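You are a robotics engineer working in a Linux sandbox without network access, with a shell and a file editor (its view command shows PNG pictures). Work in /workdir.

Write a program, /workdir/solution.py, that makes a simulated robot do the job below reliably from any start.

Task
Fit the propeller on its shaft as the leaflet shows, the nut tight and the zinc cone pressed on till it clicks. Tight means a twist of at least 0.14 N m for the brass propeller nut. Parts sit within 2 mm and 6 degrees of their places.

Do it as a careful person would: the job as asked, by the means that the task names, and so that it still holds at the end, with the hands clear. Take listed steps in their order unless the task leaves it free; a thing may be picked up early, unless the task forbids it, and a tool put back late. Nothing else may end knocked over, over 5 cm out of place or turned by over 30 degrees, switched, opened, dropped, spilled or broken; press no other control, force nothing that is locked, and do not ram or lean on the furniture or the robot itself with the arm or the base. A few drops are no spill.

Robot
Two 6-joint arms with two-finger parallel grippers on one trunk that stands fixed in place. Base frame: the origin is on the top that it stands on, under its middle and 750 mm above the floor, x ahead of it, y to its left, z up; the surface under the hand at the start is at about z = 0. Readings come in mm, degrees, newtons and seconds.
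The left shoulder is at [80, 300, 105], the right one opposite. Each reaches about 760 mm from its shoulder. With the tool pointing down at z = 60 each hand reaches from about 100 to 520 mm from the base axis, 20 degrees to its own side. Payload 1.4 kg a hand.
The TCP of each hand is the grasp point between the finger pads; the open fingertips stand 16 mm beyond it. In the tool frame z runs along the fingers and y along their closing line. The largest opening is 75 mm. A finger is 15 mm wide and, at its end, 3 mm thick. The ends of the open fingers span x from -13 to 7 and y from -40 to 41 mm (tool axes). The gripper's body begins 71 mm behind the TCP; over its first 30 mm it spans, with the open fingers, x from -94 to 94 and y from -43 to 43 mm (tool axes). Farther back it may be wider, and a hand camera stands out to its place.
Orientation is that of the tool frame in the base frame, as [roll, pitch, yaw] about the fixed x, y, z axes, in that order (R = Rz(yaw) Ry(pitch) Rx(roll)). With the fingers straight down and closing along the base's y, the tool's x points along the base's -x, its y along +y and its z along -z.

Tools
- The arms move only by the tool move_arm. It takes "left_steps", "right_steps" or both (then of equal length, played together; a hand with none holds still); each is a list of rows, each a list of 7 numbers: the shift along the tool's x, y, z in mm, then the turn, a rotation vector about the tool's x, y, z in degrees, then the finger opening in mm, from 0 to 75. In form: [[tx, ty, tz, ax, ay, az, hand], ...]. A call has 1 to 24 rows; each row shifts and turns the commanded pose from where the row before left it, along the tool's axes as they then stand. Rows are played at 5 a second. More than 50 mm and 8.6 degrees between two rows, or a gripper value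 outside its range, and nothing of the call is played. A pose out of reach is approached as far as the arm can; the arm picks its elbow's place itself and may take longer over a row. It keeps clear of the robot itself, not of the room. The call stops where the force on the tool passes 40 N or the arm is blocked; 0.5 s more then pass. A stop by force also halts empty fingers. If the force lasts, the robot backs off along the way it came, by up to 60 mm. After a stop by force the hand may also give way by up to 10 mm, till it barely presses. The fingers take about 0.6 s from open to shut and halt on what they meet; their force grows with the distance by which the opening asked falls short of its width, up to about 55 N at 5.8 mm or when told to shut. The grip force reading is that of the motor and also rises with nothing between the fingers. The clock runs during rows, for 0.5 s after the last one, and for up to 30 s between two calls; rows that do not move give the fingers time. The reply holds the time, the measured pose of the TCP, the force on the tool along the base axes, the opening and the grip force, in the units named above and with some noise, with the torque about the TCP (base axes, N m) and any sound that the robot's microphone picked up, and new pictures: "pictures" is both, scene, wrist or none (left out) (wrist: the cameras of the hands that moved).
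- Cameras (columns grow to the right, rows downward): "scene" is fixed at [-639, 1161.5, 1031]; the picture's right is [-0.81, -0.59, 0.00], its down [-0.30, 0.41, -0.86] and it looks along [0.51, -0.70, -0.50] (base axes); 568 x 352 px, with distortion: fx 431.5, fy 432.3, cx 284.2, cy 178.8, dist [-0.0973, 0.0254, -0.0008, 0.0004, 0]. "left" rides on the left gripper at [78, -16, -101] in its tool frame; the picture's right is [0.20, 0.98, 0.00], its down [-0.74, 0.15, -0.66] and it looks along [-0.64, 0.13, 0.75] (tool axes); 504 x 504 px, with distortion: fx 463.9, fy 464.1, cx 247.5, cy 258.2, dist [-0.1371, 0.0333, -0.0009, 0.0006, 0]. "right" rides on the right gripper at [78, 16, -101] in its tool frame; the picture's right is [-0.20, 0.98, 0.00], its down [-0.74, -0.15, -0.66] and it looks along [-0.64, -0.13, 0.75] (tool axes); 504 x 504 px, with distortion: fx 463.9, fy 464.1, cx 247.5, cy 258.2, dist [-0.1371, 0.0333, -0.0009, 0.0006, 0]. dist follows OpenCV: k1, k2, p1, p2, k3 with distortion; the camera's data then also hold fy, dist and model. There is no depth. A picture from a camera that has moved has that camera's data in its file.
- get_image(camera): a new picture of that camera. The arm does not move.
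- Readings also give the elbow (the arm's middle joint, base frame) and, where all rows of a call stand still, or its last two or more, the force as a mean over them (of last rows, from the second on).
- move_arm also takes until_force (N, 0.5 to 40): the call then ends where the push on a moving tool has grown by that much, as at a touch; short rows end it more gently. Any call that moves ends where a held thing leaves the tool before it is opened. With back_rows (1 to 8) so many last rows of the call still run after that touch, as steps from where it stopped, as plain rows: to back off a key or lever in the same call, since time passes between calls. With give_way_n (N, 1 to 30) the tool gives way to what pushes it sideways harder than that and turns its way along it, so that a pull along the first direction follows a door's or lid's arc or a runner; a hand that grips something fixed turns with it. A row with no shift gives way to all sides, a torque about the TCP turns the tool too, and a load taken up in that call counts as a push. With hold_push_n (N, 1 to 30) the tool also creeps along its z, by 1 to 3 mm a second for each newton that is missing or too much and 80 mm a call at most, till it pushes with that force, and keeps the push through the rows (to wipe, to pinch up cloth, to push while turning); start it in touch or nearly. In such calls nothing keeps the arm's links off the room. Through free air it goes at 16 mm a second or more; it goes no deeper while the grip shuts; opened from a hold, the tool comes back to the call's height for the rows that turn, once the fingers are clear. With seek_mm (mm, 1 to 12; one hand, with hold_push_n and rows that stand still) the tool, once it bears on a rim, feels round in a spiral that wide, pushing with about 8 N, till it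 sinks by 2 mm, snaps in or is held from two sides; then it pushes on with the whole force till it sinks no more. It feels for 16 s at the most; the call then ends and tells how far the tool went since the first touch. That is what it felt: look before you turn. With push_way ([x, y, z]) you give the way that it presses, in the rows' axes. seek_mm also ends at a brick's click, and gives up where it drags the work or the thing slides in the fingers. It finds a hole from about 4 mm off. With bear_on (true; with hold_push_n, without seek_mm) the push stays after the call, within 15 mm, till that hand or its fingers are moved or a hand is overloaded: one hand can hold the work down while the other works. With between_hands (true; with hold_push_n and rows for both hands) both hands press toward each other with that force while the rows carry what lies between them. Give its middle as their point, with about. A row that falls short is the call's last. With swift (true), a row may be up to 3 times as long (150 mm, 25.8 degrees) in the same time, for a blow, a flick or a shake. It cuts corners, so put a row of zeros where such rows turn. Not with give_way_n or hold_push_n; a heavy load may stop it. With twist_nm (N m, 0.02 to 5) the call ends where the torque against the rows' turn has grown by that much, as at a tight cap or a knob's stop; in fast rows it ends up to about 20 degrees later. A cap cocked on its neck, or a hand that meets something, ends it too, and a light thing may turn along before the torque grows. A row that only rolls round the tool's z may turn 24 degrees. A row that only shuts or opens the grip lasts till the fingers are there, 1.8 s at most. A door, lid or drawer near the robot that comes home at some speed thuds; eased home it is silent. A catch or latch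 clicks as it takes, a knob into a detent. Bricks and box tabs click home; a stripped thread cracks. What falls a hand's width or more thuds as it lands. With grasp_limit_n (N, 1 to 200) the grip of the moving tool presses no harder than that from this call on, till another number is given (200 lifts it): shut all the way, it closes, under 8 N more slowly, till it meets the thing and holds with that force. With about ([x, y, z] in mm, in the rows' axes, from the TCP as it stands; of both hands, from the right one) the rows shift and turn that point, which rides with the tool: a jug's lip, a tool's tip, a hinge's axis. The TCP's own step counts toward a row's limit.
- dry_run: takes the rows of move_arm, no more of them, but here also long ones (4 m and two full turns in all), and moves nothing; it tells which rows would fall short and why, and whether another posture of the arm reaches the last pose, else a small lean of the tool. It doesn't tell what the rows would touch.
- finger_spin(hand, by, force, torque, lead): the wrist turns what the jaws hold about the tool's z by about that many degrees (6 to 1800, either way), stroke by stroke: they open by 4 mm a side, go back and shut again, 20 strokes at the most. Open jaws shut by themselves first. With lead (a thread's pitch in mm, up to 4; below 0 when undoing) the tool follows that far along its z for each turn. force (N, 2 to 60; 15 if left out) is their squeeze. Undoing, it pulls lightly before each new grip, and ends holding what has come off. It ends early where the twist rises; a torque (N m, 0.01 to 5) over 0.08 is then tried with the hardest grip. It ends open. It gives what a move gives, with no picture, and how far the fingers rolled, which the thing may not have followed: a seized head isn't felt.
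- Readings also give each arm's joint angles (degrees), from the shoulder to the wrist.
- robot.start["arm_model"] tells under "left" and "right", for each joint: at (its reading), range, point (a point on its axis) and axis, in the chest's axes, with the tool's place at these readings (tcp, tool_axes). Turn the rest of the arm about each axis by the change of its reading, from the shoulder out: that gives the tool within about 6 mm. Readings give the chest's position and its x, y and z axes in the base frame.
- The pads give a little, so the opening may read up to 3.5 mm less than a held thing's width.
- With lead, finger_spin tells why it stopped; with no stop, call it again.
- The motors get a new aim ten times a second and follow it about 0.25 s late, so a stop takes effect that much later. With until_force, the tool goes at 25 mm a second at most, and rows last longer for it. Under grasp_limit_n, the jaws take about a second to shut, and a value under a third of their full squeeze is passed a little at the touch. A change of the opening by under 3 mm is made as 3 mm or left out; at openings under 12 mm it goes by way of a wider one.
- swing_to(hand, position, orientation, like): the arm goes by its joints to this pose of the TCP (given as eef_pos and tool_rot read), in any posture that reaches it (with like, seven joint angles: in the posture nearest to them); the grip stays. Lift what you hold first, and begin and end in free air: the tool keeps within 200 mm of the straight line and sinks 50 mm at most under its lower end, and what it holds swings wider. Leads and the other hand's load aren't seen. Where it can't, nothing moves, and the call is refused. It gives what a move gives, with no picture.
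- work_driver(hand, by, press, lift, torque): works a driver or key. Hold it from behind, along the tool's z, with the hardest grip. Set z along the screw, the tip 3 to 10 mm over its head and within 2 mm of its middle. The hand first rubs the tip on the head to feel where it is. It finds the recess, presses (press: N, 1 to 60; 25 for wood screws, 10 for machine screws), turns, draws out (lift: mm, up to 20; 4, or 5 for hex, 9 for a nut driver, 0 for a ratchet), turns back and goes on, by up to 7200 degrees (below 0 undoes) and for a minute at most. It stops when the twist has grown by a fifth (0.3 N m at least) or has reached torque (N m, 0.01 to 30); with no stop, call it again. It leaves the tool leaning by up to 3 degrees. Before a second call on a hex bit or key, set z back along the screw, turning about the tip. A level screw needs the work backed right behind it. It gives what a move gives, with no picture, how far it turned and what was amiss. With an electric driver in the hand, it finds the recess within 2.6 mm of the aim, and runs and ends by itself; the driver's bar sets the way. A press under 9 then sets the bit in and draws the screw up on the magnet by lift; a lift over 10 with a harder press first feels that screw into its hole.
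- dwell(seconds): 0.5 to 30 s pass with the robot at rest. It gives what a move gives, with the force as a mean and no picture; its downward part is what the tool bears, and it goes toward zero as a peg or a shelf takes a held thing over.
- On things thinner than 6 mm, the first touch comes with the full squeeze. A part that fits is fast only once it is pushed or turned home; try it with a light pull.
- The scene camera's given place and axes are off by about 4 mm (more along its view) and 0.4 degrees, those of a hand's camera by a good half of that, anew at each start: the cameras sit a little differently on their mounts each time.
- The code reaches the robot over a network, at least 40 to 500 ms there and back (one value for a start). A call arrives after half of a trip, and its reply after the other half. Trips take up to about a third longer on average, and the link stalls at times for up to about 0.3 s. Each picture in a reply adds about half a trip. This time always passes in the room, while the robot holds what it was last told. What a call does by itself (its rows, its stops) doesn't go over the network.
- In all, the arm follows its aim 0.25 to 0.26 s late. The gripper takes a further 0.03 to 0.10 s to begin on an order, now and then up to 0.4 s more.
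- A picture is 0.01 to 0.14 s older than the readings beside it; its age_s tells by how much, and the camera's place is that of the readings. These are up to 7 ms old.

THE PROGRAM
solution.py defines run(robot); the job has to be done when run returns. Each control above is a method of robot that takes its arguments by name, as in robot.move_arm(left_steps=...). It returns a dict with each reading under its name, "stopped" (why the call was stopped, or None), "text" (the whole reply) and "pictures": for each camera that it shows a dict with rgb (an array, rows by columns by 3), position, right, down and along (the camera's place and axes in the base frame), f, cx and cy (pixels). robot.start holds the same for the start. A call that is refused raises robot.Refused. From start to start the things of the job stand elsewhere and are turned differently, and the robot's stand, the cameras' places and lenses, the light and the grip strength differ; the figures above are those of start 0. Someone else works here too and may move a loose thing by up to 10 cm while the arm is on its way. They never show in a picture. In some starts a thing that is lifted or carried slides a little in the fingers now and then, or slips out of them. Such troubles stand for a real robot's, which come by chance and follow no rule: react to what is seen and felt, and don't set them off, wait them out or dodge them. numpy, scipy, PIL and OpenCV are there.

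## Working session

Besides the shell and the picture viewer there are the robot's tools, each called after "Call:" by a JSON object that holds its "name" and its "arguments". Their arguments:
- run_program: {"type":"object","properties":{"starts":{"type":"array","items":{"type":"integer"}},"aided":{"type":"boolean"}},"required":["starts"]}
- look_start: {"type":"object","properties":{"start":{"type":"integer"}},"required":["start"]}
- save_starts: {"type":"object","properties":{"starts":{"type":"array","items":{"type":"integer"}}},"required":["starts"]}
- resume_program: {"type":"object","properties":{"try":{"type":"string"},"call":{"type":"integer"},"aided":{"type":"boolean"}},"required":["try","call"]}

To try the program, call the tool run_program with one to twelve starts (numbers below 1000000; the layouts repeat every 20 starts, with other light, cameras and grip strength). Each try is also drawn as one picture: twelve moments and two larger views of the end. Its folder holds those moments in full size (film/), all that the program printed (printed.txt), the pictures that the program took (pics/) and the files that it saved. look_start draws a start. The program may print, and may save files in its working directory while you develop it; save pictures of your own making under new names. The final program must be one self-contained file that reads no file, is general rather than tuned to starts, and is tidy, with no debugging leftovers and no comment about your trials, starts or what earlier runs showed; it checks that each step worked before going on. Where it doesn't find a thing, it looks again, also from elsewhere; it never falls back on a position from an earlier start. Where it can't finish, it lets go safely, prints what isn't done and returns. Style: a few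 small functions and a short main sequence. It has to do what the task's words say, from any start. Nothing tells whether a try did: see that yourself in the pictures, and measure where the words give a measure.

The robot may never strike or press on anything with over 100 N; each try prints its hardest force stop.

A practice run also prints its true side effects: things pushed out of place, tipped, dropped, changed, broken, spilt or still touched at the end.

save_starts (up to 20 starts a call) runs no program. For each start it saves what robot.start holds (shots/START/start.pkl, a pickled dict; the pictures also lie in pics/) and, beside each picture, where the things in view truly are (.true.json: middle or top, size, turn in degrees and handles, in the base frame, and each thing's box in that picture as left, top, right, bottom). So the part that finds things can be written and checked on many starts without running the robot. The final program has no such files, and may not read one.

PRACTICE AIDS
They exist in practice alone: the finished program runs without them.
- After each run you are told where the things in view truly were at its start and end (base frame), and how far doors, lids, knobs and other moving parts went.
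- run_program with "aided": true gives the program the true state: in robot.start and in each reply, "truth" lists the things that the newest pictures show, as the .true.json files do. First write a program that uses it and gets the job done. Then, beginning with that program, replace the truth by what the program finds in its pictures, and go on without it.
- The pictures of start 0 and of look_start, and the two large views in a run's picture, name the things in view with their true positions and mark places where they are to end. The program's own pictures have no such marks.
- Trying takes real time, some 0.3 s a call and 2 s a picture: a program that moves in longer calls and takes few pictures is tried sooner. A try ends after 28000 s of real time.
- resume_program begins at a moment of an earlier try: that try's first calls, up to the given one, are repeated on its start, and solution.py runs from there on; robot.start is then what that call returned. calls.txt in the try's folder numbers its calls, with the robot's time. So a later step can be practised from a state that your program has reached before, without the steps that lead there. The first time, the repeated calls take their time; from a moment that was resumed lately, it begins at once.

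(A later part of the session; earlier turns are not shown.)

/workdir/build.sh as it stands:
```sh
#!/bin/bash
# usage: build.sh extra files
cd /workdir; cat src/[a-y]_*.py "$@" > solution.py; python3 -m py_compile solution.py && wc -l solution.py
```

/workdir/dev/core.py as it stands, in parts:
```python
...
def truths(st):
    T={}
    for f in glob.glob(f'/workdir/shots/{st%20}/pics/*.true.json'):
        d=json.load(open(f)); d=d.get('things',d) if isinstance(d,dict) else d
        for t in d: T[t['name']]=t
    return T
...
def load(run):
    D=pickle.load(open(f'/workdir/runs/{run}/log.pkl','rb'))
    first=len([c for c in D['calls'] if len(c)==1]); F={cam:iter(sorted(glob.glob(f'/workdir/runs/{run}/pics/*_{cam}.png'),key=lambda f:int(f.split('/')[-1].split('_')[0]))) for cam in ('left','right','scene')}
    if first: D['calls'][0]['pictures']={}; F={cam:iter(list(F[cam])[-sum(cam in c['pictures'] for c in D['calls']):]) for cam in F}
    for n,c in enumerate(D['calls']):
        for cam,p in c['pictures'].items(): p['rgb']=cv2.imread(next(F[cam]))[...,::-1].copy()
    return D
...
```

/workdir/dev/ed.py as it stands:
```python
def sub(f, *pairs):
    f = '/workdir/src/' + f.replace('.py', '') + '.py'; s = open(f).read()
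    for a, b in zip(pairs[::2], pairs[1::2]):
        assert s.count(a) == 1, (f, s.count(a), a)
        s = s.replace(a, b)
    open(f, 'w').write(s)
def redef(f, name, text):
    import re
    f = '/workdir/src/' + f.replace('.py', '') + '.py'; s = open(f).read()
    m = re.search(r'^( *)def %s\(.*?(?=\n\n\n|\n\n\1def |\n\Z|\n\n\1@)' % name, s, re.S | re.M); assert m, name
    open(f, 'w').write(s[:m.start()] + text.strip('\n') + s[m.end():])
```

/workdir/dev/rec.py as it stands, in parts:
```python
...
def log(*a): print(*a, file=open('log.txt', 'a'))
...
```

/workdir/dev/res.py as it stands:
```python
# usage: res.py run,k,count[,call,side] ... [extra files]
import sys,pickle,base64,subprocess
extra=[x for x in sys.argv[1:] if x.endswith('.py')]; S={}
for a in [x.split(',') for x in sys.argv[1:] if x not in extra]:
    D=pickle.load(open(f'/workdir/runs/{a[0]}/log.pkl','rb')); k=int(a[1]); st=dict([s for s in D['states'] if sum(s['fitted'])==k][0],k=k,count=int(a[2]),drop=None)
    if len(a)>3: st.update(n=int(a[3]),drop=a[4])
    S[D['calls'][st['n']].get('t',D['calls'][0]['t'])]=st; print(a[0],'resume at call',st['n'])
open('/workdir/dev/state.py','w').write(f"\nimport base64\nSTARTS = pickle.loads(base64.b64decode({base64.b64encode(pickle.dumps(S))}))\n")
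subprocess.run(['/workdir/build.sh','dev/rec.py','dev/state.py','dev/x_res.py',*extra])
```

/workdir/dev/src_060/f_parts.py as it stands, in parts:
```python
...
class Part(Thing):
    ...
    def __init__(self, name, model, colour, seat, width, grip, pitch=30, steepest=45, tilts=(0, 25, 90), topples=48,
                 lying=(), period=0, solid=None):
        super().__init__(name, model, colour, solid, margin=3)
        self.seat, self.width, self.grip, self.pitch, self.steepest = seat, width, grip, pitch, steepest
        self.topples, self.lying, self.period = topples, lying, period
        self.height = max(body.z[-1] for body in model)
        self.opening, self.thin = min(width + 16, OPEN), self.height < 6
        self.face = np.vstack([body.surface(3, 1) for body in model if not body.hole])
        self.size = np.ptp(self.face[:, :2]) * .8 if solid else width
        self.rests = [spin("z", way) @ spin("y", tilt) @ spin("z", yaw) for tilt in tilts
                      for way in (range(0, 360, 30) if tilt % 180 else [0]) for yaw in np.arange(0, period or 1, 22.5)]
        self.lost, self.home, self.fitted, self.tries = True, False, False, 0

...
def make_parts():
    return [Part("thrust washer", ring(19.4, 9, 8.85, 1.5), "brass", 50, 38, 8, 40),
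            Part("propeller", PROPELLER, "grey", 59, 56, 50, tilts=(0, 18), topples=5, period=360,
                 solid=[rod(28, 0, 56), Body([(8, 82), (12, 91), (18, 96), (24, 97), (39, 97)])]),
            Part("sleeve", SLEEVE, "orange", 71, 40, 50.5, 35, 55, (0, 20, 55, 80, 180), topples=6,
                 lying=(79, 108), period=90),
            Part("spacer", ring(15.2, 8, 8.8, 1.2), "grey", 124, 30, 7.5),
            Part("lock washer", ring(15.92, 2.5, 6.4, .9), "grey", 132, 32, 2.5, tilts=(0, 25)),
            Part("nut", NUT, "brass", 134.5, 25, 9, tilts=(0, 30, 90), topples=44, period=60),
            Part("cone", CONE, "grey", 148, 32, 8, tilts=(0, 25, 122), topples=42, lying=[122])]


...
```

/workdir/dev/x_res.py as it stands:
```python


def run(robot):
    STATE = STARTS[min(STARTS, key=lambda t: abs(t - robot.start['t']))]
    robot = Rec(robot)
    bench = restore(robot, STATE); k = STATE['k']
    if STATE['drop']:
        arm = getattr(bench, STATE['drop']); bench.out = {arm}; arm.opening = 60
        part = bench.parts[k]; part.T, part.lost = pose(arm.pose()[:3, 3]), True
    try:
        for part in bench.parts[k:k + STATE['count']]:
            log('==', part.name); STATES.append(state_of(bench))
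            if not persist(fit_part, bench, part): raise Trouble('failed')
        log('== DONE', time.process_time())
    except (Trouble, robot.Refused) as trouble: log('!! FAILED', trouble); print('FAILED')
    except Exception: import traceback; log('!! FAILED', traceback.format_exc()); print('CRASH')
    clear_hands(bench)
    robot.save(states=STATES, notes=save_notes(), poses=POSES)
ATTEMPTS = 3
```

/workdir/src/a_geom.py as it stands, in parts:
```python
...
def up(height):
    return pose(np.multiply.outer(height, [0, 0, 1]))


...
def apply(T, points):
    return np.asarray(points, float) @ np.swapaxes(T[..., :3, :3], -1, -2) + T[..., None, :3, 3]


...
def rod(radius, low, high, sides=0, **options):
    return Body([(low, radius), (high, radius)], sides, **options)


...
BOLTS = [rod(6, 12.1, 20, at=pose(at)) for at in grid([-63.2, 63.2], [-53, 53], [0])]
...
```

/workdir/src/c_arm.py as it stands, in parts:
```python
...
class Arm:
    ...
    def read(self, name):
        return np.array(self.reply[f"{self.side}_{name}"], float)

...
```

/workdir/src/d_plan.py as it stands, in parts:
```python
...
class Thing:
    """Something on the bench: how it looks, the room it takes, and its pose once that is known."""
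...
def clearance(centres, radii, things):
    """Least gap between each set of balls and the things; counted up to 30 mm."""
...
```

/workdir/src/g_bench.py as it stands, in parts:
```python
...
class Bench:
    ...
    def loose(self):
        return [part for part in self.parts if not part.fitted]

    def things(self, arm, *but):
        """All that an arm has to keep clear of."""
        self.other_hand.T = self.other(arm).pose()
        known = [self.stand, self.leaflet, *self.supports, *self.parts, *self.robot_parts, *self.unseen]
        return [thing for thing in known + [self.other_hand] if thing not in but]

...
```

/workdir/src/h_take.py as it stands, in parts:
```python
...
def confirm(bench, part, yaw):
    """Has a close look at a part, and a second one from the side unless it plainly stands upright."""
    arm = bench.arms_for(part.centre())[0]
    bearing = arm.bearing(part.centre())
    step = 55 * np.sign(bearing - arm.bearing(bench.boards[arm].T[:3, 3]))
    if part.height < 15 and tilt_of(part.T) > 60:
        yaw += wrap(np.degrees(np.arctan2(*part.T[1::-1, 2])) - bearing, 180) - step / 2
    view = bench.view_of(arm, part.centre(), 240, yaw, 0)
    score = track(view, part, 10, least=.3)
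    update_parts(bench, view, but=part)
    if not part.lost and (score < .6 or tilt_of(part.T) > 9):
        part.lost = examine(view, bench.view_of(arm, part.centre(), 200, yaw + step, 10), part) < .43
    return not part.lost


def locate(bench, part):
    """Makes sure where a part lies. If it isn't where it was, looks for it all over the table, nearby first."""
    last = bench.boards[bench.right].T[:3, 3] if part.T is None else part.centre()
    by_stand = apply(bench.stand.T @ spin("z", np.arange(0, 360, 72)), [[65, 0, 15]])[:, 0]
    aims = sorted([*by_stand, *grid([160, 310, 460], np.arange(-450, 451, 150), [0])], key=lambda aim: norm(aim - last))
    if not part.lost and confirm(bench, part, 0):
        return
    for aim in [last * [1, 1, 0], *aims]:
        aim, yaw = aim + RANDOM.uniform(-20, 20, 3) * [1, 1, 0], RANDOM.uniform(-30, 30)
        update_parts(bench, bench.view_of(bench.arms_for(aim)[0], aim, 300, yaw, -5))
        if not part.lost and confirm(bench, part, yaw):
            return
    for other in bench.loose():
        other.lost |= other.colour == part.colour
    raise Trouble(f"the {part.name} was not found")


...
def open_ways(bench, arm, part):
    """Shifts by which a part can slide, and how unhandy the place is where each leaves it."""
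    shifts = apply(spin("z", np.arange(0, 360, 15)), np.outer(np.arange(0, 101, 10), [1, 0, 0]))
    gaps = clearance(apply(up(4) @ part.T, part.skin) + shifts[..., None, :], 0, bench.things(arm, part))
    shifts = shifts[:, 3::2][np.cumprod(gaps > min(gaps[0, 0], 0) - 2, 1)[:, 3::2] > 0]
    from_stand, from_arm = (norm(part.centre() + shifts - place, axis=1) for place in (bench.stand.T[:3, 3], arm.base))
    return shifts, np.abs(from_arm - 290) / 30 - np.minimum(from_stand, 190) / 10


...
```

```bash
cd /workdir; grep -n -A60 'DROP spacer' runs/064_start9/log.txt | grep -v '  #' | cut -c1-190 | head -30; python3 - <<'E'
import pickle
for run,key in (('064_start9','spacer'),('064_start14','cone')):
    D=pickle.load(open(f'/workdir/runs/{run}/log.pkl','rb')); last=None
    for n,c in enumerate(D['calls']):
        for t in c.get('truth',[]):
            if key in t['name']:
                v=(tuple(round(x/3) for x in t['centre']),round(t['tilt']/5))
                if v!=last: print(run,n,t['centre'],t['tilt'],t['yaw'])
                last=v
E
grep -v '  #' runs/064_start14/log.txt | grep -A70 'DROP cone' | cut -c1-200
```

```text
365:   DROP spacer 6 [174.3 -79.9 198.4]
366-!! TROUBLE test drop
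370-   shaft [ 0.6  0.8 -1.4] score 0.44
371-   on shaft spacer [-0.3  0.3 -0.9  1.6 -0.8  0.4] score 0.19 true [ 45. -30.  15.] tilt 180 yaw 168.0
372-   shaft [ 0.6  0.8 -1.4] score 0.44
373-   on shaft spacer [-0.3  0.3 -0.9  1.6 -0.8  0.4] score 0.19 true [ 45. -30.  15.] tilt 180 yaw 168.0
382-   found spacer [ 219.3 -110.4   16.5] tilt 2 merit 0.11
385-   track spacer [ 219.8 -112.2   18.9] tilt 3 score 0.40
388-   examine spacer [ 219.1 -111.4   19.1] tilt 3 score 0.42 [(0.42, 2), (0.41, 3), (0.39, 4)] true [([218.0, -106.0, 19.0], 180)]
397-   found spacer [272.3 201.1  23. ] tilt 92 merit 0.01
401-   track spacer [276.6 184.   35.2] tilt 92 score 0.08
405-   track lock washer [ 239.8 -265.7   13.1] tilt 1 score 0.55
406-   track nut [ 389.4 -211.5    9.1] tilt 37 score 0.71
411-   track lock washer [ 234.4 -261.1   20.2] tilt 1 score 0.63
412-   track nut [ 388.9 -210.1    7. ] tilt 36 score 0.66
419-   track lock washer [ 234.4 -260.    21.7] tilt 1 score 0.72
420-   track cone [ 308.4 -495.9   10.3] tilt 32 score 0.70
064_start9 0 [332.0, -338.0, 13.0] 0 23.0
064_start9 209 [372.0, -248.0, 13.0] 0 25.0
064_start9 225 [372.0, -247.0, 13.0] 0 25.0
064_start9 226 [372.0, -247.0, 77.0] 0 25.0
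064_start9 228 [218.0, -106.0, 19.0] 180 168.0
064_start9 443 [220.0, -107.0, 19.0] 180 168.0
064_start14 0 [301.0, -391.0, 25.0] 0 149.0
064_start14 616 [298.0, -391.0, 84.0] 2 149.0
064_start14 618 [204.0, -302.0, 28.0] 80 -157.0
064_start14 619 [160.0, -182.0, 15.0] 104 136.0
064_start14 620 [170.0, -179.0, 15.0] 104 176.0
064_start14 919 [168.0, -179.0, 85.0] 104 175.0
064_start14 920 [168.0, -179.0, 86.0] 104 175.0
064_start14 921 [297.0, -316.0, 121.0] 47 39.0
064_start14 922 [299.0, -353.0, 95.0] 20 5.0
064_start14 923 [296.0, -347.0, 36.0] 19 5.0
064_start14 924 [297.0, -346.0, 29.0] 19 5.0
064_start14 925 [295.0, -349.0, 25.0] 0 5.0
064_start14 935 [295.0, -350.0, 25.0] 0 5.0
064_start14 936 [292.0, -349.0, 85.0] 0 5.0
064_start14 937 [293.0, -349.0, 85.0] 0 5.0
064_start14 938 [302.0, -31.0, 194.0] 2 58.0
064_start14 939 [300.0, -35.0, 187.0] 3 57.0
064_start14 941 [301.0, -38.0, 189.0] 1 58.0
064_start14 943 [301.0, -39.0, 184.0] 1 58.0
064_start14 944 [301.0, -38.0, 179.0] 2 58.0
064_start14 945 [302.0, -38.0, 178.0] 2 58.0
064_start14 946 [300.0, -38.0, 177.0] 2 58.0
064_start14 947 [301.0, -36.0, 179.0] 2 58.0
064_start14 948 [301.0, -37.0, 166.0] 2 58.0
   DROP cone 10 [304.6 -45.3 199.4]
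!! TROUBLE test drop
   shaft [ 1.1 -1.6 -1.6] score 0.46
   on shaft cone [ 0.3  0.2  1.1 -0.2  0.4  0.2] score 0.22 true [-130.  -142.    -1.1] tilt 104 yaw 176.0
   shaft [ 1.1 -1.6 -1.6] score 0.46
   on shaft cone [ 0.3  0.2  1.1 -0.2  0.4  0.2] score 0.22 true [-130.  -142.    -1.1] tilt 104 yaw 176.0
   found cone [ 170.7 -178.6   11.7] tilt 127 merit 0.14
   track cone [ 172.6 -186.9    9.4] tilt 128 score 0.27
   found cone [ 172.4 -182.3   11.5] tilt 120 merit 0.01
   examine cone [ 174.2 -178.1   14.5] tilt 39 score 0.32 [(0.3, 23), (0.28, 35), (0.27, 28)] true [([170.0, -179.0, 15.0], 104)]
   found cone [381.7 -49.3  22.8] tilt 27 merit 0.11
   track cone [363.9 -56.    9.7] tilt 25 score 0.06
   found cone [ 172.3 -184.1   22.2] tilt 27 merit 0.01
   track cone [ 171.3 -183.3   21.2] tilt 28 score 0.42
   examine cone [ 175.2 -182.1   18.3] tilt 30 score 0.34 [(0.33, 33), (0.32, 36), (0.32, 35)] true [([170.0, -179.0, 15.0], 104)]
!! TROUBLE the cone was not found
   found cone [ 171.1 -182.8   13.8] tilt 118 merit 0.02
   track cone [ 172.7 -181.7   10.6] tilt 120 score 0.37
   examine cone [ 171.6 -183.9   21.2] tilt 26 score 0.31 [(0.3, 27), (0.3, 6), (0.29, 119)] true [([170.0, -179.0, 15.0], 104)]
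!! TROUBLE the cone was not found
   found cone [  74.7 -220.6   25.9] tilt 0 merit 0.02
   track cone [  75.5 -223.7   26. ] tilt 1 score 0.06
   found cone [542.1 312.6  12.2] tilt 124 merit 0.03
   track cone [539.5 297.6   7.4] tilt 124 score 0.02
   found cone [ 171.1 -173.    21.4] tilt 38 merit 0.18
   track cone [ 173.9 -176.2   15.9] tilt 39 score 0.27
   found cone [ 173.4 -183.    10.4] tilt 120 merit 0.01
   examine cone [ 173.6 -179.5   15.4] tilt 39 score 0.33 [(0.33, 39), (0.31, 123), (0.29, 122)] true [([170.0, -179.0, 15.0], 104)]
   found cone [329.1 499.9  24.3] tilt 15 merit 0.02
   track cone [334.8 502.2  31.7] tilt 15 score 0.02
!! TROUBLE the cone was not found
   found cone [ 472.3 -150.7   33.3] tilt 16 merit 0.03
   track cone [ 489.9 -146.5   38.7] tilt 16 score 0.18
   found cone [ 170.  -181.6   19.5] tilt 23 merit 0.00
   track cone [ 172.  -179.6   15.3] tilt 26 score 0.34
   examine cone [ 173.8 -180.3   17.2] tilt 39 score 0.36 [(0.35, 38), (0.32, 33), (0.31, 28)] true [([170.0, -179.0, 15.0], 104)]
   found cone [ 171.2 -183.    13.4] tilt 117 merit 0.01
   track cone [ 178.6 -177.9    0. ] tilt 117 score 0.32
   examine cone [ 171.4 -183.4   21.4] tilt 38 score 0.33 [(0.32, 35), (0.31, 31), (0.3, 33)] true [([170.0, -179.0, 15.0], 104)]
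   found cone [ 494.4 -169.    22.4] tilt 47 merit 0.05
   track cone [ 494.2 -166.6   22.5] tilt 52 score 0.16
   found cone [ 164.7 -184.5   21.1] tilt 24 merit 0.03
   track cone [ 169.2 -178.2   21.8] tilt 23 score 0.31
   examine cone [ 173.  -186.9   13.4] tilt 104 score 0.66 [(0.36, 40), (0.34, 23), (0.33, 23)] true [([170.0, -179.0, 15.0], 104)]
   plan cone seat_for 0 cost inf 
   plan cone seat_for 0 cost inf 
   plan cone rest_for 39 cost 9.6 ('pitch 60', array([0., 0., 0.]), array([ 15.7, -36.5, 156.4,  48.1, -45.8, -73.9]))
   track cone [ 171.6 -188.1   12.3] tilt 104 score 0.62
   track cone [ 170.8 -187.8   12.9] tilt 103 score 0.69
   at grasp, miss [-0.3 -0.1 -0.1]
   in hand cone [-0.1 -0.6  0.1  0.2 -0.1  0.7] score 0.79
   put down cone [ 293.5 -354.7   29.4] tilt 21
   track cone [ 292.6 -359.4   22.6] tilt 2 score 0.81
   plan cone seat_for 334 cost 1.4 ('pitch 30', array([0., 0., 0.]), array([-13.3, -21.6, 147.6,  23.7,   0.2,   6.8]))
   track cone [ 291.6 -357.7   24.6] tilt 1 score 0.64
   track cone [ 291.7 -357.3   24.8] tilt 2 score 0.52
   at grasp, miss [-0.8  0.8 -0.2]
   in hand cone [ 0.4 -0.8 -1.3  0.6 -1.5 -2.1] score 0.73
   in hand cone [ 0.1 -0.1 -0.  -0.2  0.7  1.3] score 0.63
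   shaft [-1.1 -3.4  0.6] score 0.51
   aim cone [ -0.3   1.7 172.5] yaw 39 true [  0.    2.  170.9] tilt 3 yaw 57.0
   in hand cone [-0.1  0.   0.1  0.3 -0.6 -0.4] score 0.68
   shaft [-1.2 -2.9  0.2] score 0.53
   aim cone [  0.6  -1.  173.7] yaw 39 true [  1.   -1.  172.9] tilt 1 yaw 58.0
   over [0, 0] [-0.3  1.5 15.7] true [  1.    1.  162.9] tilt 2 yaw 58.0
   then [-0.7  0.9 -8.9] true [  1.    0.  149.9] tilt 2 yaw 58.0
   pressed snap [-3.3 -2.5 -1.3]
   shaft [ 0.9 -1.3 -2.1] score 0.35
   on shaft cone [-0.   0.2  1.7  0.4 -0.3 -2.9] score 0.73 true [  0.    0.  147.9] tilt 0 yaw 58.0
== DONE 190.977915728 1123 MB
```

```bash
cd /workdir; grep -n -A400 'DROP spacer' runs/064_start9/log.txt | grep -v '  #' | grep -i 'spacer\|TROUBLE' | cut -c1-170 | head -50; cat dev/see.py; sed -n 367,395p runs/064_start9/log.txt | cut -c1-120
```

```text
365:   DROP spacer 6 [174.3 -79.9 198.4]
366-!! TROUBLE test drop
371-   on shaft spacer [-0.3  0.3 -0.9  1.6 -0.8  0.4] score 0.19 true [ 45. -30.  15.] tilt 180 yaw 168.0
373-   on shaft spacer [-0.3  0.3 -0.9  1.6 -0.8  0.4] score 0.19 true [ 45. -30.  15.] tilt 180 yaw 168.0
382-   found spacer [ 219.3 -110.4   16.5] tilt 2 merit 0.11
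385-   track spacer [ 219.8 -112.2   18.9] tilt 3 score 0.40
388-   examine spacer [ 219.1 -111.4   19.1] tilt 3 score 0.42 [(0.42, 2), (0.41, 3), (0.39, 4)] true [([218.0, -106.0, 19.0], 180)]
397-   found spacer [272.3 201.1  23. ] tilt 92 merit 0.01
401-   track spacer [276.6 184.   35.2] tilt 92 score 0.08
463-!! TROUBLE the spacer was not found
468-   found spacer [ 140.7 -341.1   22.9] tilt 95 merit 0.00
504-   track spacer [ 139.  -344.    22.9] tilt 98 score 0.17
510-   found spacer [ 143.8 -309.    13.6] tilt 89 merit 0.01
513-   track spacer [ 143.8 -306.9   18.5] tilt 93 score 0.27
540-   found spacer [ 218.9 -109.6   16.4] tilt 2 merit 0.12
543-   track spacer [ 219.9 -112.1   18.8] tilt 3 score 0.40
546-   examine spacer [ 220.1 -111.7   19. ] tilt 3 score 0.41 [(0.41, 3), (0.41, 3), (0.31, 88)] true [([218.0, -106.0, 19.0], 180)]
583-!! TROUBLE the spacer was not found
594-   found spacer [ 425.5 -288.4   25.2] tilt 88 merit 0.03
606-   track spacer [ 432.8 -296.3   21. ] tilt 86 score 0.12
610-   found spacer [ 436.9 -289.    21.4] tilt 90 merit 0.01
613-   track spacer [ 447.  -279.2   15.1] tilt 89 score 0.11
636-   found spacer [ 146.  -332.4   21.9] tilt 88 merit 0.01
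639-   track spacer [ 146.4 -334.4   19. ] tilt 91 score 0.24
645-   found spacer [ 218.7 -106.5   12.6] tilt 3 merit 0.03
648-   track spacer [ 220.7 -110.6   17.7] tilt 2 score 0.47
651-   examine spacer [ 218.9 -111.3   18.3] tilt 3 score 0.45 [(0.45, 3), (0.44, 3), (0.43, 2)] true [([218.0, -106.0, 19.0], 180)]
652-   plan spacer seat_for 0 cost inf 
653-   plan spacer seat_for 0 cost inf 
654-   plan spacer rest_for 0 cost inf 
655-   plan spacer rest_for 0 cost inf 
662-   track spacer [ 225.  -129.1   11.9] tilt 1 score 0.02
680-   found spacer [324.8 141.2  10.8] tilt 24 merit 0.05
684-   track spacer [303.1 130.6  -0.9] tilt 24 score 0.02
691-   found spacer [ 146.8 -338.6   21.7] tilt 92 merit 0.04
694-   track spacer [ 136.6 -353.1   13.1] tilt 94 score 0.15
728-   found spacer [ 141.9 -350.4   13.6] tilt 92 merit 0.01
731-   track spacer [ 143.4 -347.1    6.6] tilt 99 score 0.18
738-   found spacer [156.7 216.2  21.2] tilt 97 merit 0.01
741-   track spacer [157.9 200.2  12.6] tilt 98 score 0.31
744-   examine spacer [155.2 201.5  22.6] tilt 89 score 0.32 [(0.3, 94), (0.3, 86), (0.29, 86)] true [([220.0, -107.0, 19.0], 180)]
755-   found spacer [154.1 224.1  19.1] tilt 87 merit 0.03
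758-   track spacer [148.3 202.4  30.5] tilt 85 score 0.19
# usage: see.py run calls(comma) [size] [crop x0,y0,x1,y1 in the turned picture] [raw]
exec(open('/workdir/dev/core.py').read())
run=sys.argv[1]; D=load(run); ims=[]
notes={}
for n,side,px in D.get('notes',[]): notes.setdefault((n,side),[]).extend(px)
size=int(sys.argv[3]) if len(sys.argv)>3 else 380
crop=list(map(int,sys.argv[4].split(','))) if len(sys.argv)>4 else [0,60,504,504]
s=size/(crop[2]-crop[0])
for n in map(int,sys.argv[2].split(',')):
    while n<len(D['calls']) and not D['calls'][n]['pictures']: n+=1
    if n>=len(D['calls']): continue
    for cam,p in D['calls'][n]['pictures'].items():
        if cam=='scene': continue
        im=p['rgb'][::-1,::-1][crop[1]:crop[3],crop[0]:crop[2]]
        im=np.ascontiguousarray(cv2.resize(im,None,fx=s,fy=s,interpolation=cv2.INTER_CUBIC if s>1 else cv2.INTER_AREA))
        if 'raw' not in sys.argv:
          for k,px in enumerate(notes.get((n,cam),[])):
            for u in (503-px)-crop[:2]: cv2.circle(im,tuple(np.int32(((u+.5)*s-.5)*16)),8,[(255,0,0),(0,255,0),(255,0,255)][k%3],-1,cv2.LINE_AA,4)
        cv2.putText(im,f'{n}{cam[0]}',(3,13),0,.45,(255,255,0),1); ims.append(im)
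cols=min(len(ims),1540//size); ims+=[0*ims[0]]*(-len(ims)%cols)
cv2.imwrite('/workdir/pics/m.png',np.vstack([np.hstack(ims[k:k+cols]) for k in range(0,len(ims),cols)])[...,::-1])
  #229 t455.2 r n1 d[0. 0. 0. 0. 0. 0.] w46 {} -> [175.3, -73.6, 201.1] F [0.2, 0.2, 1.3] M [0.0, 0.01, 0.0] w 45.8 g 0.
  #230 t456.8 r n3 d[ 69.   12.5 -55.    3.    5.6   7.2] w75 {} -> [126.9, -146.6, 214.7] F [1.0, -0.1, -1.8] M [0.04, 
  #231 t457.8 r n1 d[0. 0. 0. 0. 0. 0.] w75 {'pictures': 'wrist'} -> [126.9, -146.8, 214.6] F [-0.1, -0.7, -1.0] M [0.0,
   shaft [ 0.6  0.8 -1.4] score 0.44
   on shaft spacer [-0.3  0.3 -0.9  1.6 -0.8  0.4] score 0.19 true [ 45. -30.  15.] tilt 180 yaw 168.0
   shaft [ 0.6  0.8 -1.4] score 0.44
   on shaft spacer [-0.3  0.3 -0.9  1.6 -0.8  0.4] score 0.19 true [ 45. -30.  15.] tilt 180 yaw 168.0
  #232 t460.1 r n3 d[22.6 16.1 56.9  6.7 -1.  15.6] w75 {} -> [116.7, -136.9, 154.1] F [-0.9, 1.0, 0.9] M [-0.06, 0.01, 
  #233 t461.2 r n1 d[0. 0. 0. 0. 0. 0.] w75 {'pictures': 'wrist'} -> [116.7, -136.9, 153.8] F [-0.5, -0.2, 0.1] M [0.0, 
  #234 t467.2 r n17 d[-104.8   58.3  164.5   37.1    3.1   87.4] w75 {} -> [248.6, 40.4, 139.4] F [-1.3, -2.5, -0.9] M [
  #235 t468.3 r n1 d[0. 0. 0. 0. 0. 0.] w75 {'pictures': 'wrist'} -> [248.6, 40.6, 139.4] F [-1.1, -1.7, -1.2] M [0.02, 
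  #236 t475.6 r n23 d[ 180.   -21.1 -134.5  -52.    -2.7 -141.6] w75 {} -> [63.1, -142.1, 151.3] F [0.4, 0.4, 1.4] M [-0
  #237 t476.7 r n1 d[0. 0. 0. 0. 0. 0.] w75 {'pictures': 'wrist'} -> [63.0, -142.2, 151.2] F [0.1, 0.5, 1.1] M [-0.01, 0
  #238 t480.3 r n7 d[  95.4 -191.1   -8.3   -2.9   24.8  -22.1] w75 {} -> [278.2, -166.8, 156.4] F [-0.6, -0.8, -1.2] M 
  #239 t481.3 r n1 d[0. 0. 0. 0. 0. 0.] w75 {'pictures': 'wrist'} -> [278.3, -166.8, 156.4] F [-0.9, -0.8, -0.6] M [0.03
   found spacer [ 219.3 -110.4   16.5] tilt 2 merit 0.11
  #240 t483.9 r n3 d[  3.    6.3  57.9  -3.4  -9.3 -13.3] w75 {} -> [271.1, -169.5, 99.5] F [0.3, 1.0, 0.8] M [-0.02, 0.
  #241 t484.9 r n1 d[0. 0. 0. 0. 0. 0.] w75 {'pictures': 'wrist'} -> [270.8, -169.9, 98.8] F [-0.6, 0.3, 0.0] M [-0.01, 
   track spacer [ 219.8 -112.2   18.9] tilt 3 score 0.40
  #242 t486.3 r n1 d[-7.8 -0.2 -7.6  1.1  4.7  0. ] w75 {} -> [266.4, -164.9, 107.3] F [1.9, 0.7, 0.7] M [-0.03, 0.01, 0
  #243 t487.3 r n1 d[0. 0. 0. 0. 0. 0.] w75 {'pictures': 'wrist'} -> [266.4, -164.9, 107.3] F [1.6, 0.6, 1.2] M [0.02, 0
   examine spacer [ 219.1 -111.4   19.1] tilt 3 score 0.42 [(0.42, 2), (0.41, 3), (0.39, 4)] true [([218.0, -106.0, 19.0
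  #244 t491.5 r n11 d[-26.5 176.1 -46.8   8.8  -0.2  71.2] w75 {} -> [81.7, -189.9, 146.0] F [0.8, 0.8, 1.5] M [0.02, 0.
  #245 t492.5 r n1 d[0. 0. 0. 0. 0. 0.] w75 {'pictures': 'wrist'} -> [81.6, -190.4, 146.2] F [0.9, 1.4, 0.0] M [0.02, 0.
  #246 t495.0 r n2 d[ -4.7 -53.1  36.   -0.1   1.4  -2.3] w75 {} -> [136.0, -202.5, 113.5] F [-0.4, 0.5, 1.7] M [-0.04, 
  #247 t496.0 r n1 d[0. 0. 0. 0. 0. 0.] w75 {'pictures': 'wrist'} -> [136.1, -202.6, 113.4] F [1.0, -0.1, 1.0] M [0.0, 0
  #248 t498.6 r n3 d[ 5.8  7.2 -2.3  0.5 14.6 -0.2] w75 {} -> [127.7, -204.3, 113.5] F [0.3, -1.1, -0.8] M [0.04, -0.01,
  #249 t499.6 r n1 d[0. 0. 0. 0. 0. 0.] w75 {'pictures': 'wrist'} -> [127.7, -204.1, 113.5] F [0.5, -0.2, -0.5] M [-0.01
  #250 t502.6 r n5 d[-18.5  13.4 -30.6  -3.6 -24.3 -16.5] w75 {} -> [118.7, -187.6, 145.2] F [-0.9, 0.5, 0.7] M [-0.01, 
```

```bash
cd /workdir; python3 dev/see.py 064_start9 231,233,235,237,239,241,243,443 380; sed -n 652,668p runs/064_start9/log.txt | cut -c1-220
```

```text
   plan spacer seat_for 0 cost inf 
   plan spacer seat_for 0 cost inf 
   plan spacer rest_for 0 cost inf 
   plan spacer rest_for 0 cost inf 
   rake right draw [ 218.9 -111.3   18.3] [5.7 2.  3.7] [ 49.5 -49.5   0. ] pitch 40 [ 21.7  12.8 124.3  48.1 -36.5  17.7]
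  #436 t935.3 r n1 d[0. 0. 0. 0. 0. 0.] w0 {} -> [271.9, -170.8, 99.8] F [1.0, 0.2, 0.0] M [-0.02, -0.02, 0.0] w 0.0 g 37.8  
  #437 t940.4 r n20 d[ -4.3  38.6   7.7  -8.1 -17.  134.7] w0 {} -> [251.7, -148.6, 109.5] F [0.0, 0.4, -0.7] M [0.02, -0.02, 0.02] w 0.0 g 37.9  
  #438 t942.5 r n6 d[ -4.8 -12.8  21.2  -0.5   0.1   0.7] w0 {'until_force': 12} -> [248.1, -147.6, 86.3] F [1.1, 0.0, 0.3] M [-0.03, -0.02, 0.03] w 0.0 g 38.3  
  #439 t945.1 r n9 d[-2.2  1.  41.2  0.1 -0.6 -0.2] w0 {'until_force': 12} -> [238.9, -125.1, 53.0] F [0.2, 0.2, 1.2] M [0.0, 0.03, 0.0] w 0.0 g 38.2  
  #440 t946.2 r n1 d[0. 0. 0. 0. 0. 0.] w0 {'pictures': 'wrist'} -> [238.8, -125.2, 53.0] F [0.4, -0.7, 0.7] M [-0.02, 0.02, 0.02] w 0.0 g 38.2  
   track spacer [ 225.  -129.1   11.9] tilt 1 score 0.02
  #441 t948.2 r n5 d[ 0.7  1.6 20.2 -0.1 -0.3 -0.3] w0 {'until_force': 10} -> [232.6, -113.2, 37.3] F [-0.1, 0.2, 0.9] M [-0.01, 0.0, 0.04] w 0.0 g 37.5  
  #442 t950.1 r n17 d[ -6.9 -13.4  20.1  -0.    0.   -0. ] w0 {'until_force': 4} -> [231.2, -112.5, 33.6] F [1.0, 0.0, 1.9] M [-0.02, -0.01, 0.02] w 0.0 g 38.4 stopped in row 5 (right hand): the force on the tool changed
  #443 t954.0 r n15 d[-41.9 -40.9 -38.8   0.3   0.6   0. ] w0 {'until_force': 15} -> [282.1, -161.1, 31.8] F [-1.3, 0.0, 0.7] M [0.05, 0.01, -0.02] w 0.0 g 37.8  
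  #444 t955.0 r n1 d[ 2.5  4.9 -7.2 -0.  -0.  -0. ] w0 {} -> [281.4, -160.9, 39.4] F [0.4, 0.3, -1.4] M [0.0, -0.01, -0.01] w 0.0 g 38.1  
  #445 t956.3 r n2 d[  0.1  -0.5 -21.5   0.   -0.2  -0.1] w0 {} -> [287.5, -173.7, 57.1] F [0.6, 1.5, -0.3] M [0.03, -0.06, -0.02] w 0.0 g 38.0  
  #446 t957.7 r n2 d[  0.   -1.8 -39.    0.    0.1  -0.1] w0 {} -> [299.2, -194.5, 88.2] F [2.2, -0.7, -0.5] M [0.05, 0.01, -0.01] w 0.0 g 37.3  
```

View /workdir/pics/m.png

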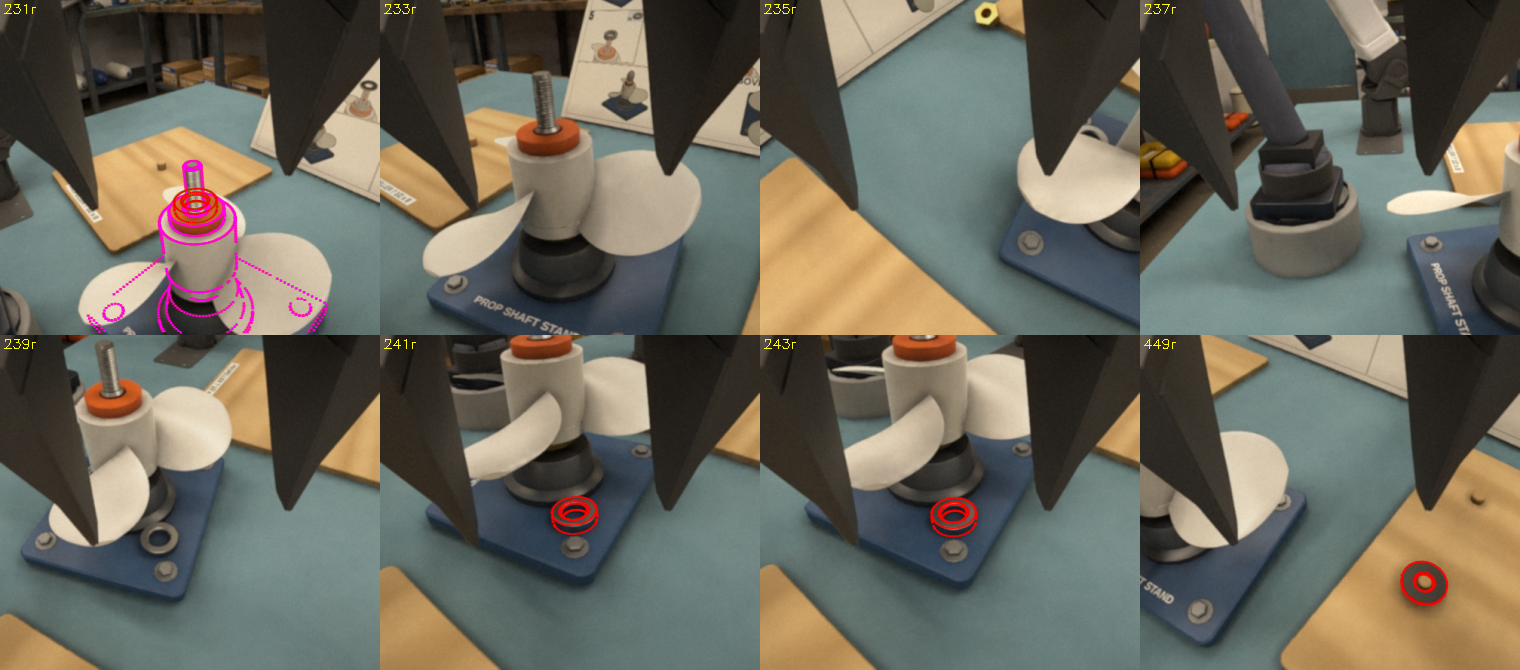

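```bash
cd /workdir; cat > /tmp/e.py <<'E'
exec(open('/workdir/dev/ed.py').read())
sub('f_parts','tilts=(0, 25, 122)','tilts=(0, 25, 102, 122)',
'self.lost, self.home, self.fitted, self.tries = True, False, False, 0','self.lost, self.home, self.fitted, self.tries, self.proof = True, False, False, 0, .43')
sub('h_take','200, yaw + step, 10), part) < .43','200, yaw + step, 10), part) < part.proof',
'''    for other in bench.loose():
        other.lost |= other.colour == part.colour
''','''    part.proof = max(part.proof - .05, .35)
    for other in bench.loose():
        other.lost |= other.colour == part.colour
''',
'''    """Makes sure where a part lies. If it isn't where it was, looks for it all over the table, nearby first."""
''','''    """Makes sure where a part lies. If it isn't where it was, looks for it all over the table, nearby first.

    After a vain search a fainter match will do, and the parts of its colour are in doubt too.
    """
''',
'''    gaps = clearance(apply(up(4) @ part.T, part.skin) + shifts[..., None, :], 0, bench.things(arm, part))
''','''    bolts = Thing("bolts", [rod(6, 0, 40, at=bolt.at) for bolt in BOLTS], T=bench.stand.T)
    gaps = clearance(apply(up(4) @ part.T, part.skin) + shifts[..., None, :], 0, bench.things(arm, part) + [bolts])
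''')
E
python3 /tmp/e.py; sed -i 's/^ATTEMPTS = 3/ATTEMPTS = 7/' dev/x_res.py; python3 dev/res.py 064_start9,3,1,229,right
```

```text
1782 solution.py
064_start9 resume at call 229
```

Call:
{"name": "resume_program", "arguments": {"try": "064_start9", "call": 229, "aided": true}}

```text
start 9: the program ran to its end; ended at 1662 s after 528 calls; force stops 0; side effects: trolling tiller was changed; picture: runs/065_start9/film.png
truly, at the start (base frame, mm): propeller shaft stand middle [173.0, -76.0, 80.0], turned -79.0 degrees; brass thrust washer middle [365.0, -406.0, 14.0], turned -141.0 degrees; white propeller middle [280.0, 164.0, 37.0], turned -91.0 degrees; orange drive sleeve middle [399.0, -326.0, 36.0], turned 104.0 degrees; steel spacer middle [332.0, -338.0, 13.0], turned 23.0 degrees; dark lock washer middle [242.0, -257.0, 18.0], turned -91.0 degrees; brass propeller nut middle [390.0, -204.0, 13.0], turned -41.0 degrees; zinc nose cone middle [309.0, -485.0, 14.0], turned -61.0 degrees; hardware board middle [271.0, -327.0, 11.0], turned -91.0 degrees; propeller board middle [276.0, 173.0, 11.0], turned -91.0 degrees; propeller leaflet middle [535.0, -75.0, 133.0], turned -90.0 degrees
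truly, at the end (base frame, mm): propeller shaft stand middle [173.0, -76.0, 80.0], turned -79.0 degrees; white propeller middle [169.0, -86.0, 87.0], turned -77.0 degrees; orange drive sleeve middle [173.0, -76.0, 98.0], turned -167.0 degrees; steel spacer middle [172.0, -76.0, 128.0], turned 177.0 degrees; dark lock washer middle [242.0, -257.0, 18.0], turned -91.0 degrees; brass propeller nut middle [390.0, -204.0, 13.0], turned -41.0 degrees; zinc nose cone middle [309.0, -485.0, 14.0], turned -61.0 degrees; hardware board middle [271.0, -327.0, 11.0], turned -91.0 degrees; propeller board middle [276.0, 173.0, 11.0], turned -91.0 degrees; used spark plug middle [210.0, -745.0, 45.0], turned -180.0 degrees; used spark plug middle [174.0, -745.0, 45.0], turned -180.0 degrees; propeller leaflet middle [535.0, -75.0, 133.0], turned -90.0 degrees; spark plug block middle [174.0, -745.0, 15.0], turned -180.0 degrees
truly, parts that move: plug tester hood turns from 0 (shut) to 100 (open) degrees: -0 at the start, -0 to -0 on the way, -0 at the end; trolling motor tiller turns from -35 (shut) to 35 (open) degrees: -35 at the start, -35 to -21.7 on the way, -21.7 at the end; spark plug tester test key slides from 0 (shut) to 2 (open) mm: -0 at the start, -0 to -0 on the way, -0 at the end
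spacer: the spacer was not found
spacer: the spacer was not found
spacer: the spacer was not found
spacer: the spacer was not found
spacer: the spacer is not where it was
```

```bash
cd /workdir; python3 - <<'E'
import pickle
D=pickle.load(open(f'/workdir/runs/065_start9/log.pkl','rb')); last={}
for n,c in enumerate(D['calls']):
    for t in c.get('truth',[]):
        if 'troll' in t['name'] or 'spacer' in t['name']:
            v=(tuple(round(x/3) for x in t['centre']))
            if v!=last.get(t['name']): print(n,t if 'troll' in t['name'] else (t['centre'],t['tilt']))
            last[t['name']]=v
E
grep -v '  #' runs/065_start9/log.txt | grep -i 'spacer\|TROUBLE\|rake\|uncover' | grep -v 'merit 0.0[0-3]\|score 0.[012]' | cut -c1-170 | head -70
```

```text
0 ([218.0, -106.0, 19.0], 180)
301 {'name': 'trolling motor tiller', 'centre': [256.0, 813.0, 56.0], 'handles': [[250.0, 610.0, 280.0]], 'moves': 'turns', 'axis': [0.0, 0.0, 1.0], 'pivot': [250.0, 830.0, 50.0], 'now': -35.0, 'shut_open': [-35.0, 35.0]}
307 {'name': 'trolling motor tiller', 'centre': [260.0, 815.0, 56.0], 'handles': [[300.0, 616.0, 280.0]], 'moves': 'turns', 'axis': [0.0, 0.0, 1.0], 'pivot': [250.0, 830.0, 50.0], 'now': -21.7, 'shut_open': [-35.0, 35.0]}
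681 ([239.0, -72.0, 19.0], 180)
718 ([238.0, -71.0, 19.0], 179)
719 ([239.0, -72.0, 70.0], 180)
721 ([239.0, -73.0, 77.0], 180)
722 ([173.0, -77.0, 186.0], 177)
723 ([173.0, -78.0, 181.0], 178)
727 ([173.0, -77.0, 174.0], 179)
728 ([174.0, -78.0, 169.0], 179)
731 ([174.0, -78.0, 171.0], 179)
732 ([174.0, -78.0, 160.0], 179)
733 ([173.0, -78.0, 156.0], 179)
735 ([173.0, -79.0, 132.0], 180)
736 ([172.0, -76.0, 128.0], 180)
749 ([173.0, -76.0, 128.0], 180)
750 ([172.0, -76.0, 128.0], 180)
== spacer
   found spacer [ 219.9 -111.1   16.5] tilt 1 merit 0.09
   track spacer [ 220.2 -113.2   19.5] tilt 3 score 0.41
   examine spacer [ 219.8 -111.5   18.7] tilt 5 score 0.42 [(0.42, 5), (0.42, 4), (0.33, 21)] true [([218.0, -106.0, 19.0], 180)]
   found spacer [162.6 175.4  20.6] tilt 86 merit 0.10
!! TROUBLE the spacer was not found
   found spacer [ 427.9 -289.    23.6] tilt 88 merit 0.09
   track spacer [ 149.7 -304.3   29.1] tilt 86 score 0.41
!! TROUBLE the spacer was not found
   found spacer [ 142.4 -300.    19.5] tilt 92 merit 0.07
   examine spacer [ 298.5 -477.4   16.7] tilt 68 score 0.31 [(0.3, 113), (0.29, 49), (0.29, 48)] true [([218.0, -106.0, 19.0], 180)]
!! TROUBLE the spacer was not found
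   found spacer [ 142.  -310.3   23.5] tilt 86 merit 0.10
   track spacer [ 144.8 -323.    37.6] tilt 85 score 0.47
   found spacer [ 436.1 -289.6   23.9] tilt 90 merit 0.05
!! TROUBLE the spacer was not found
   found spacer [ 427.5 -287.8   24. ] tilt 88 merit 0.09
   found spacer [ 146.3 -350.3   14.2] tilt 89 merit 0.06
   track spacer [ 297.9 -474.9   20.1] tilt 26 score 0.34
   found spacer [ 146.8 -310.3   26.2] tilt 90 merit 0.04
   track spacer [ 148.5 -321.4   34.1] tilt 88 score 0.38
   examine spacer [ 142.  -343.2   24.5] tilt 89 score 0.31 [(0.22, 93), (0.2, 89)] true [([218.0, -106.0, 19.0], 180)]
   found spacer [ 142.4 -345.7   21.1] tilt 90 merit 0.12
   track spacer [ 139.9 -358.    22.2] tilt 90 score 0.34
   found spacer [164.1 190.1  11. ] tilt 30 merit 0.12
   examine spacer [157.3 221.8  23.7] tilt 95 score 0.35 [(0.33, 87), (0.33, 84), (0.31, 84)] true [([218.0, -106.0, 19.0], 180)]
   plan spacer seat_for 0 cost inf 
   plan spacer seat_for 0 cost inf 
   plan spacer rest_for 53 cost 10.9 ('pitch 80', array([0., 0., 0.]), array([-48.3, -28.2, 146.2,  60. , -15.1, -44.4]))
!! TROUBLE the spacer is not where it was
   track spacer [155.1 149.9  45.3] tilt 100 score 0.60
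   found spacer [ 220.9 -108.6   16.5] tilt 1 merit 0.14
   track spacer [ 218.5 -110.9   17.8] tilt 3 score 0.41
   examine spacer [ 218.9 -110.1   17.7] tilt 3 score 0.44 [(0.44, 4), (0.44, 3), (0.37, 5)] true [([218.0, -106.0, 19.0], 180)]
   plan spacer seat_for 0 cost inf 
   plan spacer seat_for 0 cost inf 
   plan spacer rest_for 0 cost inf 
   plan spacer rest_for 0 cost inf 
   rake right draw [ 218.9 -110.1   17.7] [ 0.6 -2.2  3.7] [35.  60.6  0. ] pitch 38 [ 22.6  17.2 119.9  55.  -33.3  22.8]
   found spacer [240.6 -73.8  13.6] tilt 3 merit 0.23
   track spacer [236.5 -76.1  16.4] tilt 3 score 0.61
   plan spacer seat_for 0 cost inf 
   plan spacer seat_for 0 cost inf 
   plan spacer rest_for 0 cost inf 
   plan spacer rest_for 0 cost inf 
   uncover 60.65583549414225 1.3164575032293726 30.566452848025918
   track spacer [240.2 -76.1  17.5] tilt 2 score 0.55
   examine spacer [239.2 -74.8  15.7] tilt 3 score 0.52 [(0.52, 3), (0.52, 0), (0.51, 5)] true [([239.0, -72.0, 19.0], 180)]
   plan spacer seat_for 0 cost inf 
   plan spacer seat_for 0 cost inf 
   plan spacer rest_for 0 cost inf 
   plan spacer rest_for 13 cost 10.3 ('pitch 30', array([0., 0., 0.]), array([-45.8,  40. ,  83.4,  63.6,  31.8, -75.9]))
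   track spacer [239.1 -71.4  16.5] tilt 7 score 0.35
   track spacer [240.2 -71.   16.7] tilt 9 score 0.35
   in hand spacer [0.5 0.7 2.1 2.8 6.  5. ] score 0.50
   in hand spacer [ 0.2  0.1 -0.2  1.4 -0.2  2.2] score 0.71
   aim spacer [  0.1  -0.1 174.1] yaw 53 true [  0.  -2. 177.] tilt 178 yaw -156.0
   in hand spacer [ 0.2 -0.  -0.4  0.4  0.1  0.4] score 0.69
   aim spacer [  0.3  -0.6 175. ] yaw 54 true [  1.  -2. 177.] tilt 179 yaw -155.0
   on shaft spacer [-0.5  0.1 -0.1  0.1 -0.2  2.2] score 0.64 true [ -1.   0. 124.] tilt 180 yaw -154.0
```

```bash
cd /workdir; grep '  #30[0-9] \|  #29[6-9] ' runs/065_start9/log.txt | cut -c1-150; python3 - <<'E'
exec(open('/workdir/dev/core.py').read())
for st in range(20):
    T=truths(st); b=[t['centre'][1] for n,t in T.items() if 'board' in n]
    print(st,'boards',b,[(n,t.get('centre'),t.get('size'),t.get('handles')) for n,t in T.items() if not any(k in n for k in ('prop','brass','orange','steel','dark','zinc','board','used spark'))])
E
python3 dev/see.py 065_start9 299,301,303,305,307,309 380 0,0,504,504 raw
```

```text
  #296 t607.4 r n1 d[0. 0. 0. 0. 0. 0.] w75 {'pictures': 'wrist'} -> [366.2, -424.4, 140.0] F [-1.3, 0.4, -1.1] M [0.02, 0.01, 0.01] w 74.8 g 0.1  
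  #297 t609.9 r n6 d[157.1  24.4 -81.1   1.9 -10.5  13.5] w75 {} -> [213.5, -357.4, 191.0] F [-0.3, -0.4, -0.1] M [-0.01, -0.04, -0.01] w 74.8 g 0.2  
  #298 t612.2 l n7 d[-126.1 -137.8   78.5    0.3   11.     5.5] w75 {} -> [371.8, 252.4, 139.2] F [-2.3, -0.1, -1.0] M [0.02, 0.0, 0.0] w 75.0 g 0.2  
  #299 t613.2 l n1 d[0. 0. 0. 0. 0. 0.] w75 {'pictures': 'wrist'} -> [372.2, 252.2, 138.4] F [-1.7, 0.5, 0.1] M [-0.01, 0.03, -0.01] w 75.0 g 0.1  
  #300 t616.6 l n10 d[158.5 268.1  23.8   1.4   7.8 -32.8] w75 {} -> [127.4, 412.2, 111.5] F [1.3, 0.2, 0.2] M [0.02, -0.01, 0.04] w 75.0 g 0.1  
  #301 t617.7 l n1 d[0. 0. 0. 0. 0. 0.] w75 {'pictures': 'wrist'} -> [127.2, 412.1, 111.5] F [1.4, 1.3, 0.2] M [-0.02, 0.01, 0.01] w 75.0 g 0.0  
  #302 t621.5 l n10 d[ 53.4 135.7  -8.3  -2.7  -4.4  65. ] w75 {} -> [27.2, 531.4, 110.6] F [0.4, -2.2, -0.3] M [-0.01, 0.02, 0.03] w 75.0 g 0.2  
  #303 t622.6 l n1 d[0. 0. 0. 0. 0. 0.] w75 {'pictures': 'wrist'} -> [27.2, 531.8, 110.6] F [0.1, -1.6, -1.4] M [-0.04, -0.01, 0.01] w 75.0 g 0.1  
  #304 t626.5 l n11 d[-165.4 -212.7  -22.9    0.5    2.   -75.2] w75 {} -> [295.1, 358.4, 149.2] F [-1.7, -0.7, -1.4] M [-0.03, -0.09, -0.03] w 75.0 g
  #305 t627.6 l n1 d[0. 0. 0. 0. 0. 0.] w75 {'pictures': 'wrist'} -> [295.1, 358.1, 149.4] F [-2.0, -0.8, -1.4] M [-0.01, -0.01, 0.01] w 75.0 g 0.2  
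  #306 t631.0 l n8 d[-106.1   18.3   11.9    1.5   -3.9   50.1] w75 {} -> [375.3, 434.5, 138.2] F [-2.1, -1.3, -0.7] M [0.02, 0.02, 0.01] w 75.0 g 0.2
  #307 t632.0 l n1 d[0. 0. 0. 0. 0. 0.] w75 {'pictures': 'wrist'} -> [375.4, 434.6, 138.3] F [-2.0, -0.7, -0.9] M [0.02, 0.03, 0.0] w 75.0 g 0.1  
  #308 t633.9 l n1 d[0. 0. 0. 0. 0. 0.] w75 {} -> [375.5, 434.6, 138.3] F [-1.1, -0.3, -1.7] M [0.01, -0.04, 0.0] w 75.0 g 0.0  
  #309 t635.9 l n6 d[176.6 -50.2 -76.3  -2.2 -10.2 -12.4] w75 {} -> [207.9, 350.2, 188.1] F [1.1, 0.0, 1.1] M [-0.01, 0.02, 0.0] w 75.0 g 0.0  
0 boards [279.0, -221.0] [('spark plug block', [174.0, -645.0, 15.0], [108.0, 36.0, 30.0], None)]
1 boards [375.0, -125.0] [('spark plug block', [224.0, -545.0, 15.0], [108.0, 36.0, 30.0], None), ('plug tester hood', [468.0, -650.0, 127.0], None, [[435.0, -650.0, 163.0]]), ('spark plug tester', [445.0, -650.0, 68.0], [200.0, 210.0, 135.0], None)]
2 boards [-272.0, 228.0] []
3 boards [275.0, -225.0] [('spark plug block', [224.0, -645.0, 15.0], [108.0, 36.0, 30.0], None)]
4 boards [275.0, -225.0] [('spark plug block', [224.0, -645.0, 15.0], [108.0, 36.0, 30.0], None)]
5 boards [312.0, -188.0] []
6 boards [375.0, -125.0] [('spark plug tester', [395.0, -650.0, 68.0], [200.0, 210.0, 135.0], None)]
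7 boards [325.0, -175.0] [('spark plug block', [224.0, -595.0, 15.0], [108.0, 36.0, 30.0], None), ('plug tester hood', [468.0, -700.0, 127.0], None, [[435.0, -700.0, 163.0]]), ('spark plug tester', [445.0, -700.0, 68.0], [200.0, 210.0, 135.0], None)]
8 boards [275.0, -225.0] [('spark plug block', [224.0, -645.0, 15.0], [108.0, 36.0, 30.0], None)]
9 boards [-327.0, 173.0] []
10 boards [-275.0, 225.0] []
11 boards [281.0, -219.0] [('spark plug block', [224.0, -645.0, 15.0], [108.0, 36.0, 30.0], None)]
12 boards [325.0, -175.0] [('spark plug tester', [395.0, -700.0, 68.0], [200.0, 210.0, 135.0], None)]
13 boards [325.0, -175.0] [('plug tester hood', [468.0, -700.0, 127.0], None, [[435.0, -700.0, 163.0]]), ('spark plug tester', [445.0, -700.0, 68.0], [200.0, 210.0, 135.0], None), ('spark plug tester test key', [384.0, -722.0, 50.0], None, [[384.0, -722.0, 52.0]])]
14 boards [-275.0, 225.0] [('spark plug block', [224.0, -695.0, 15.0], [108.0, 36.0, 30.0], None)]
15 boards [275.0, -225.0] [('spark plug block', [174.0, -645.0, 15.0], [108.0, 36.0, 30.0], None)]
16 boards [325.0, -175.0] []
17 boards [-325.0, 175.0] []
18 boards [275.0, -225.0] [('spark plug block', [224.0, -645.0, 15.0], [108.0, 36.0, 30.0], None)]
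19 boards [-325.0, 175.0] []
```

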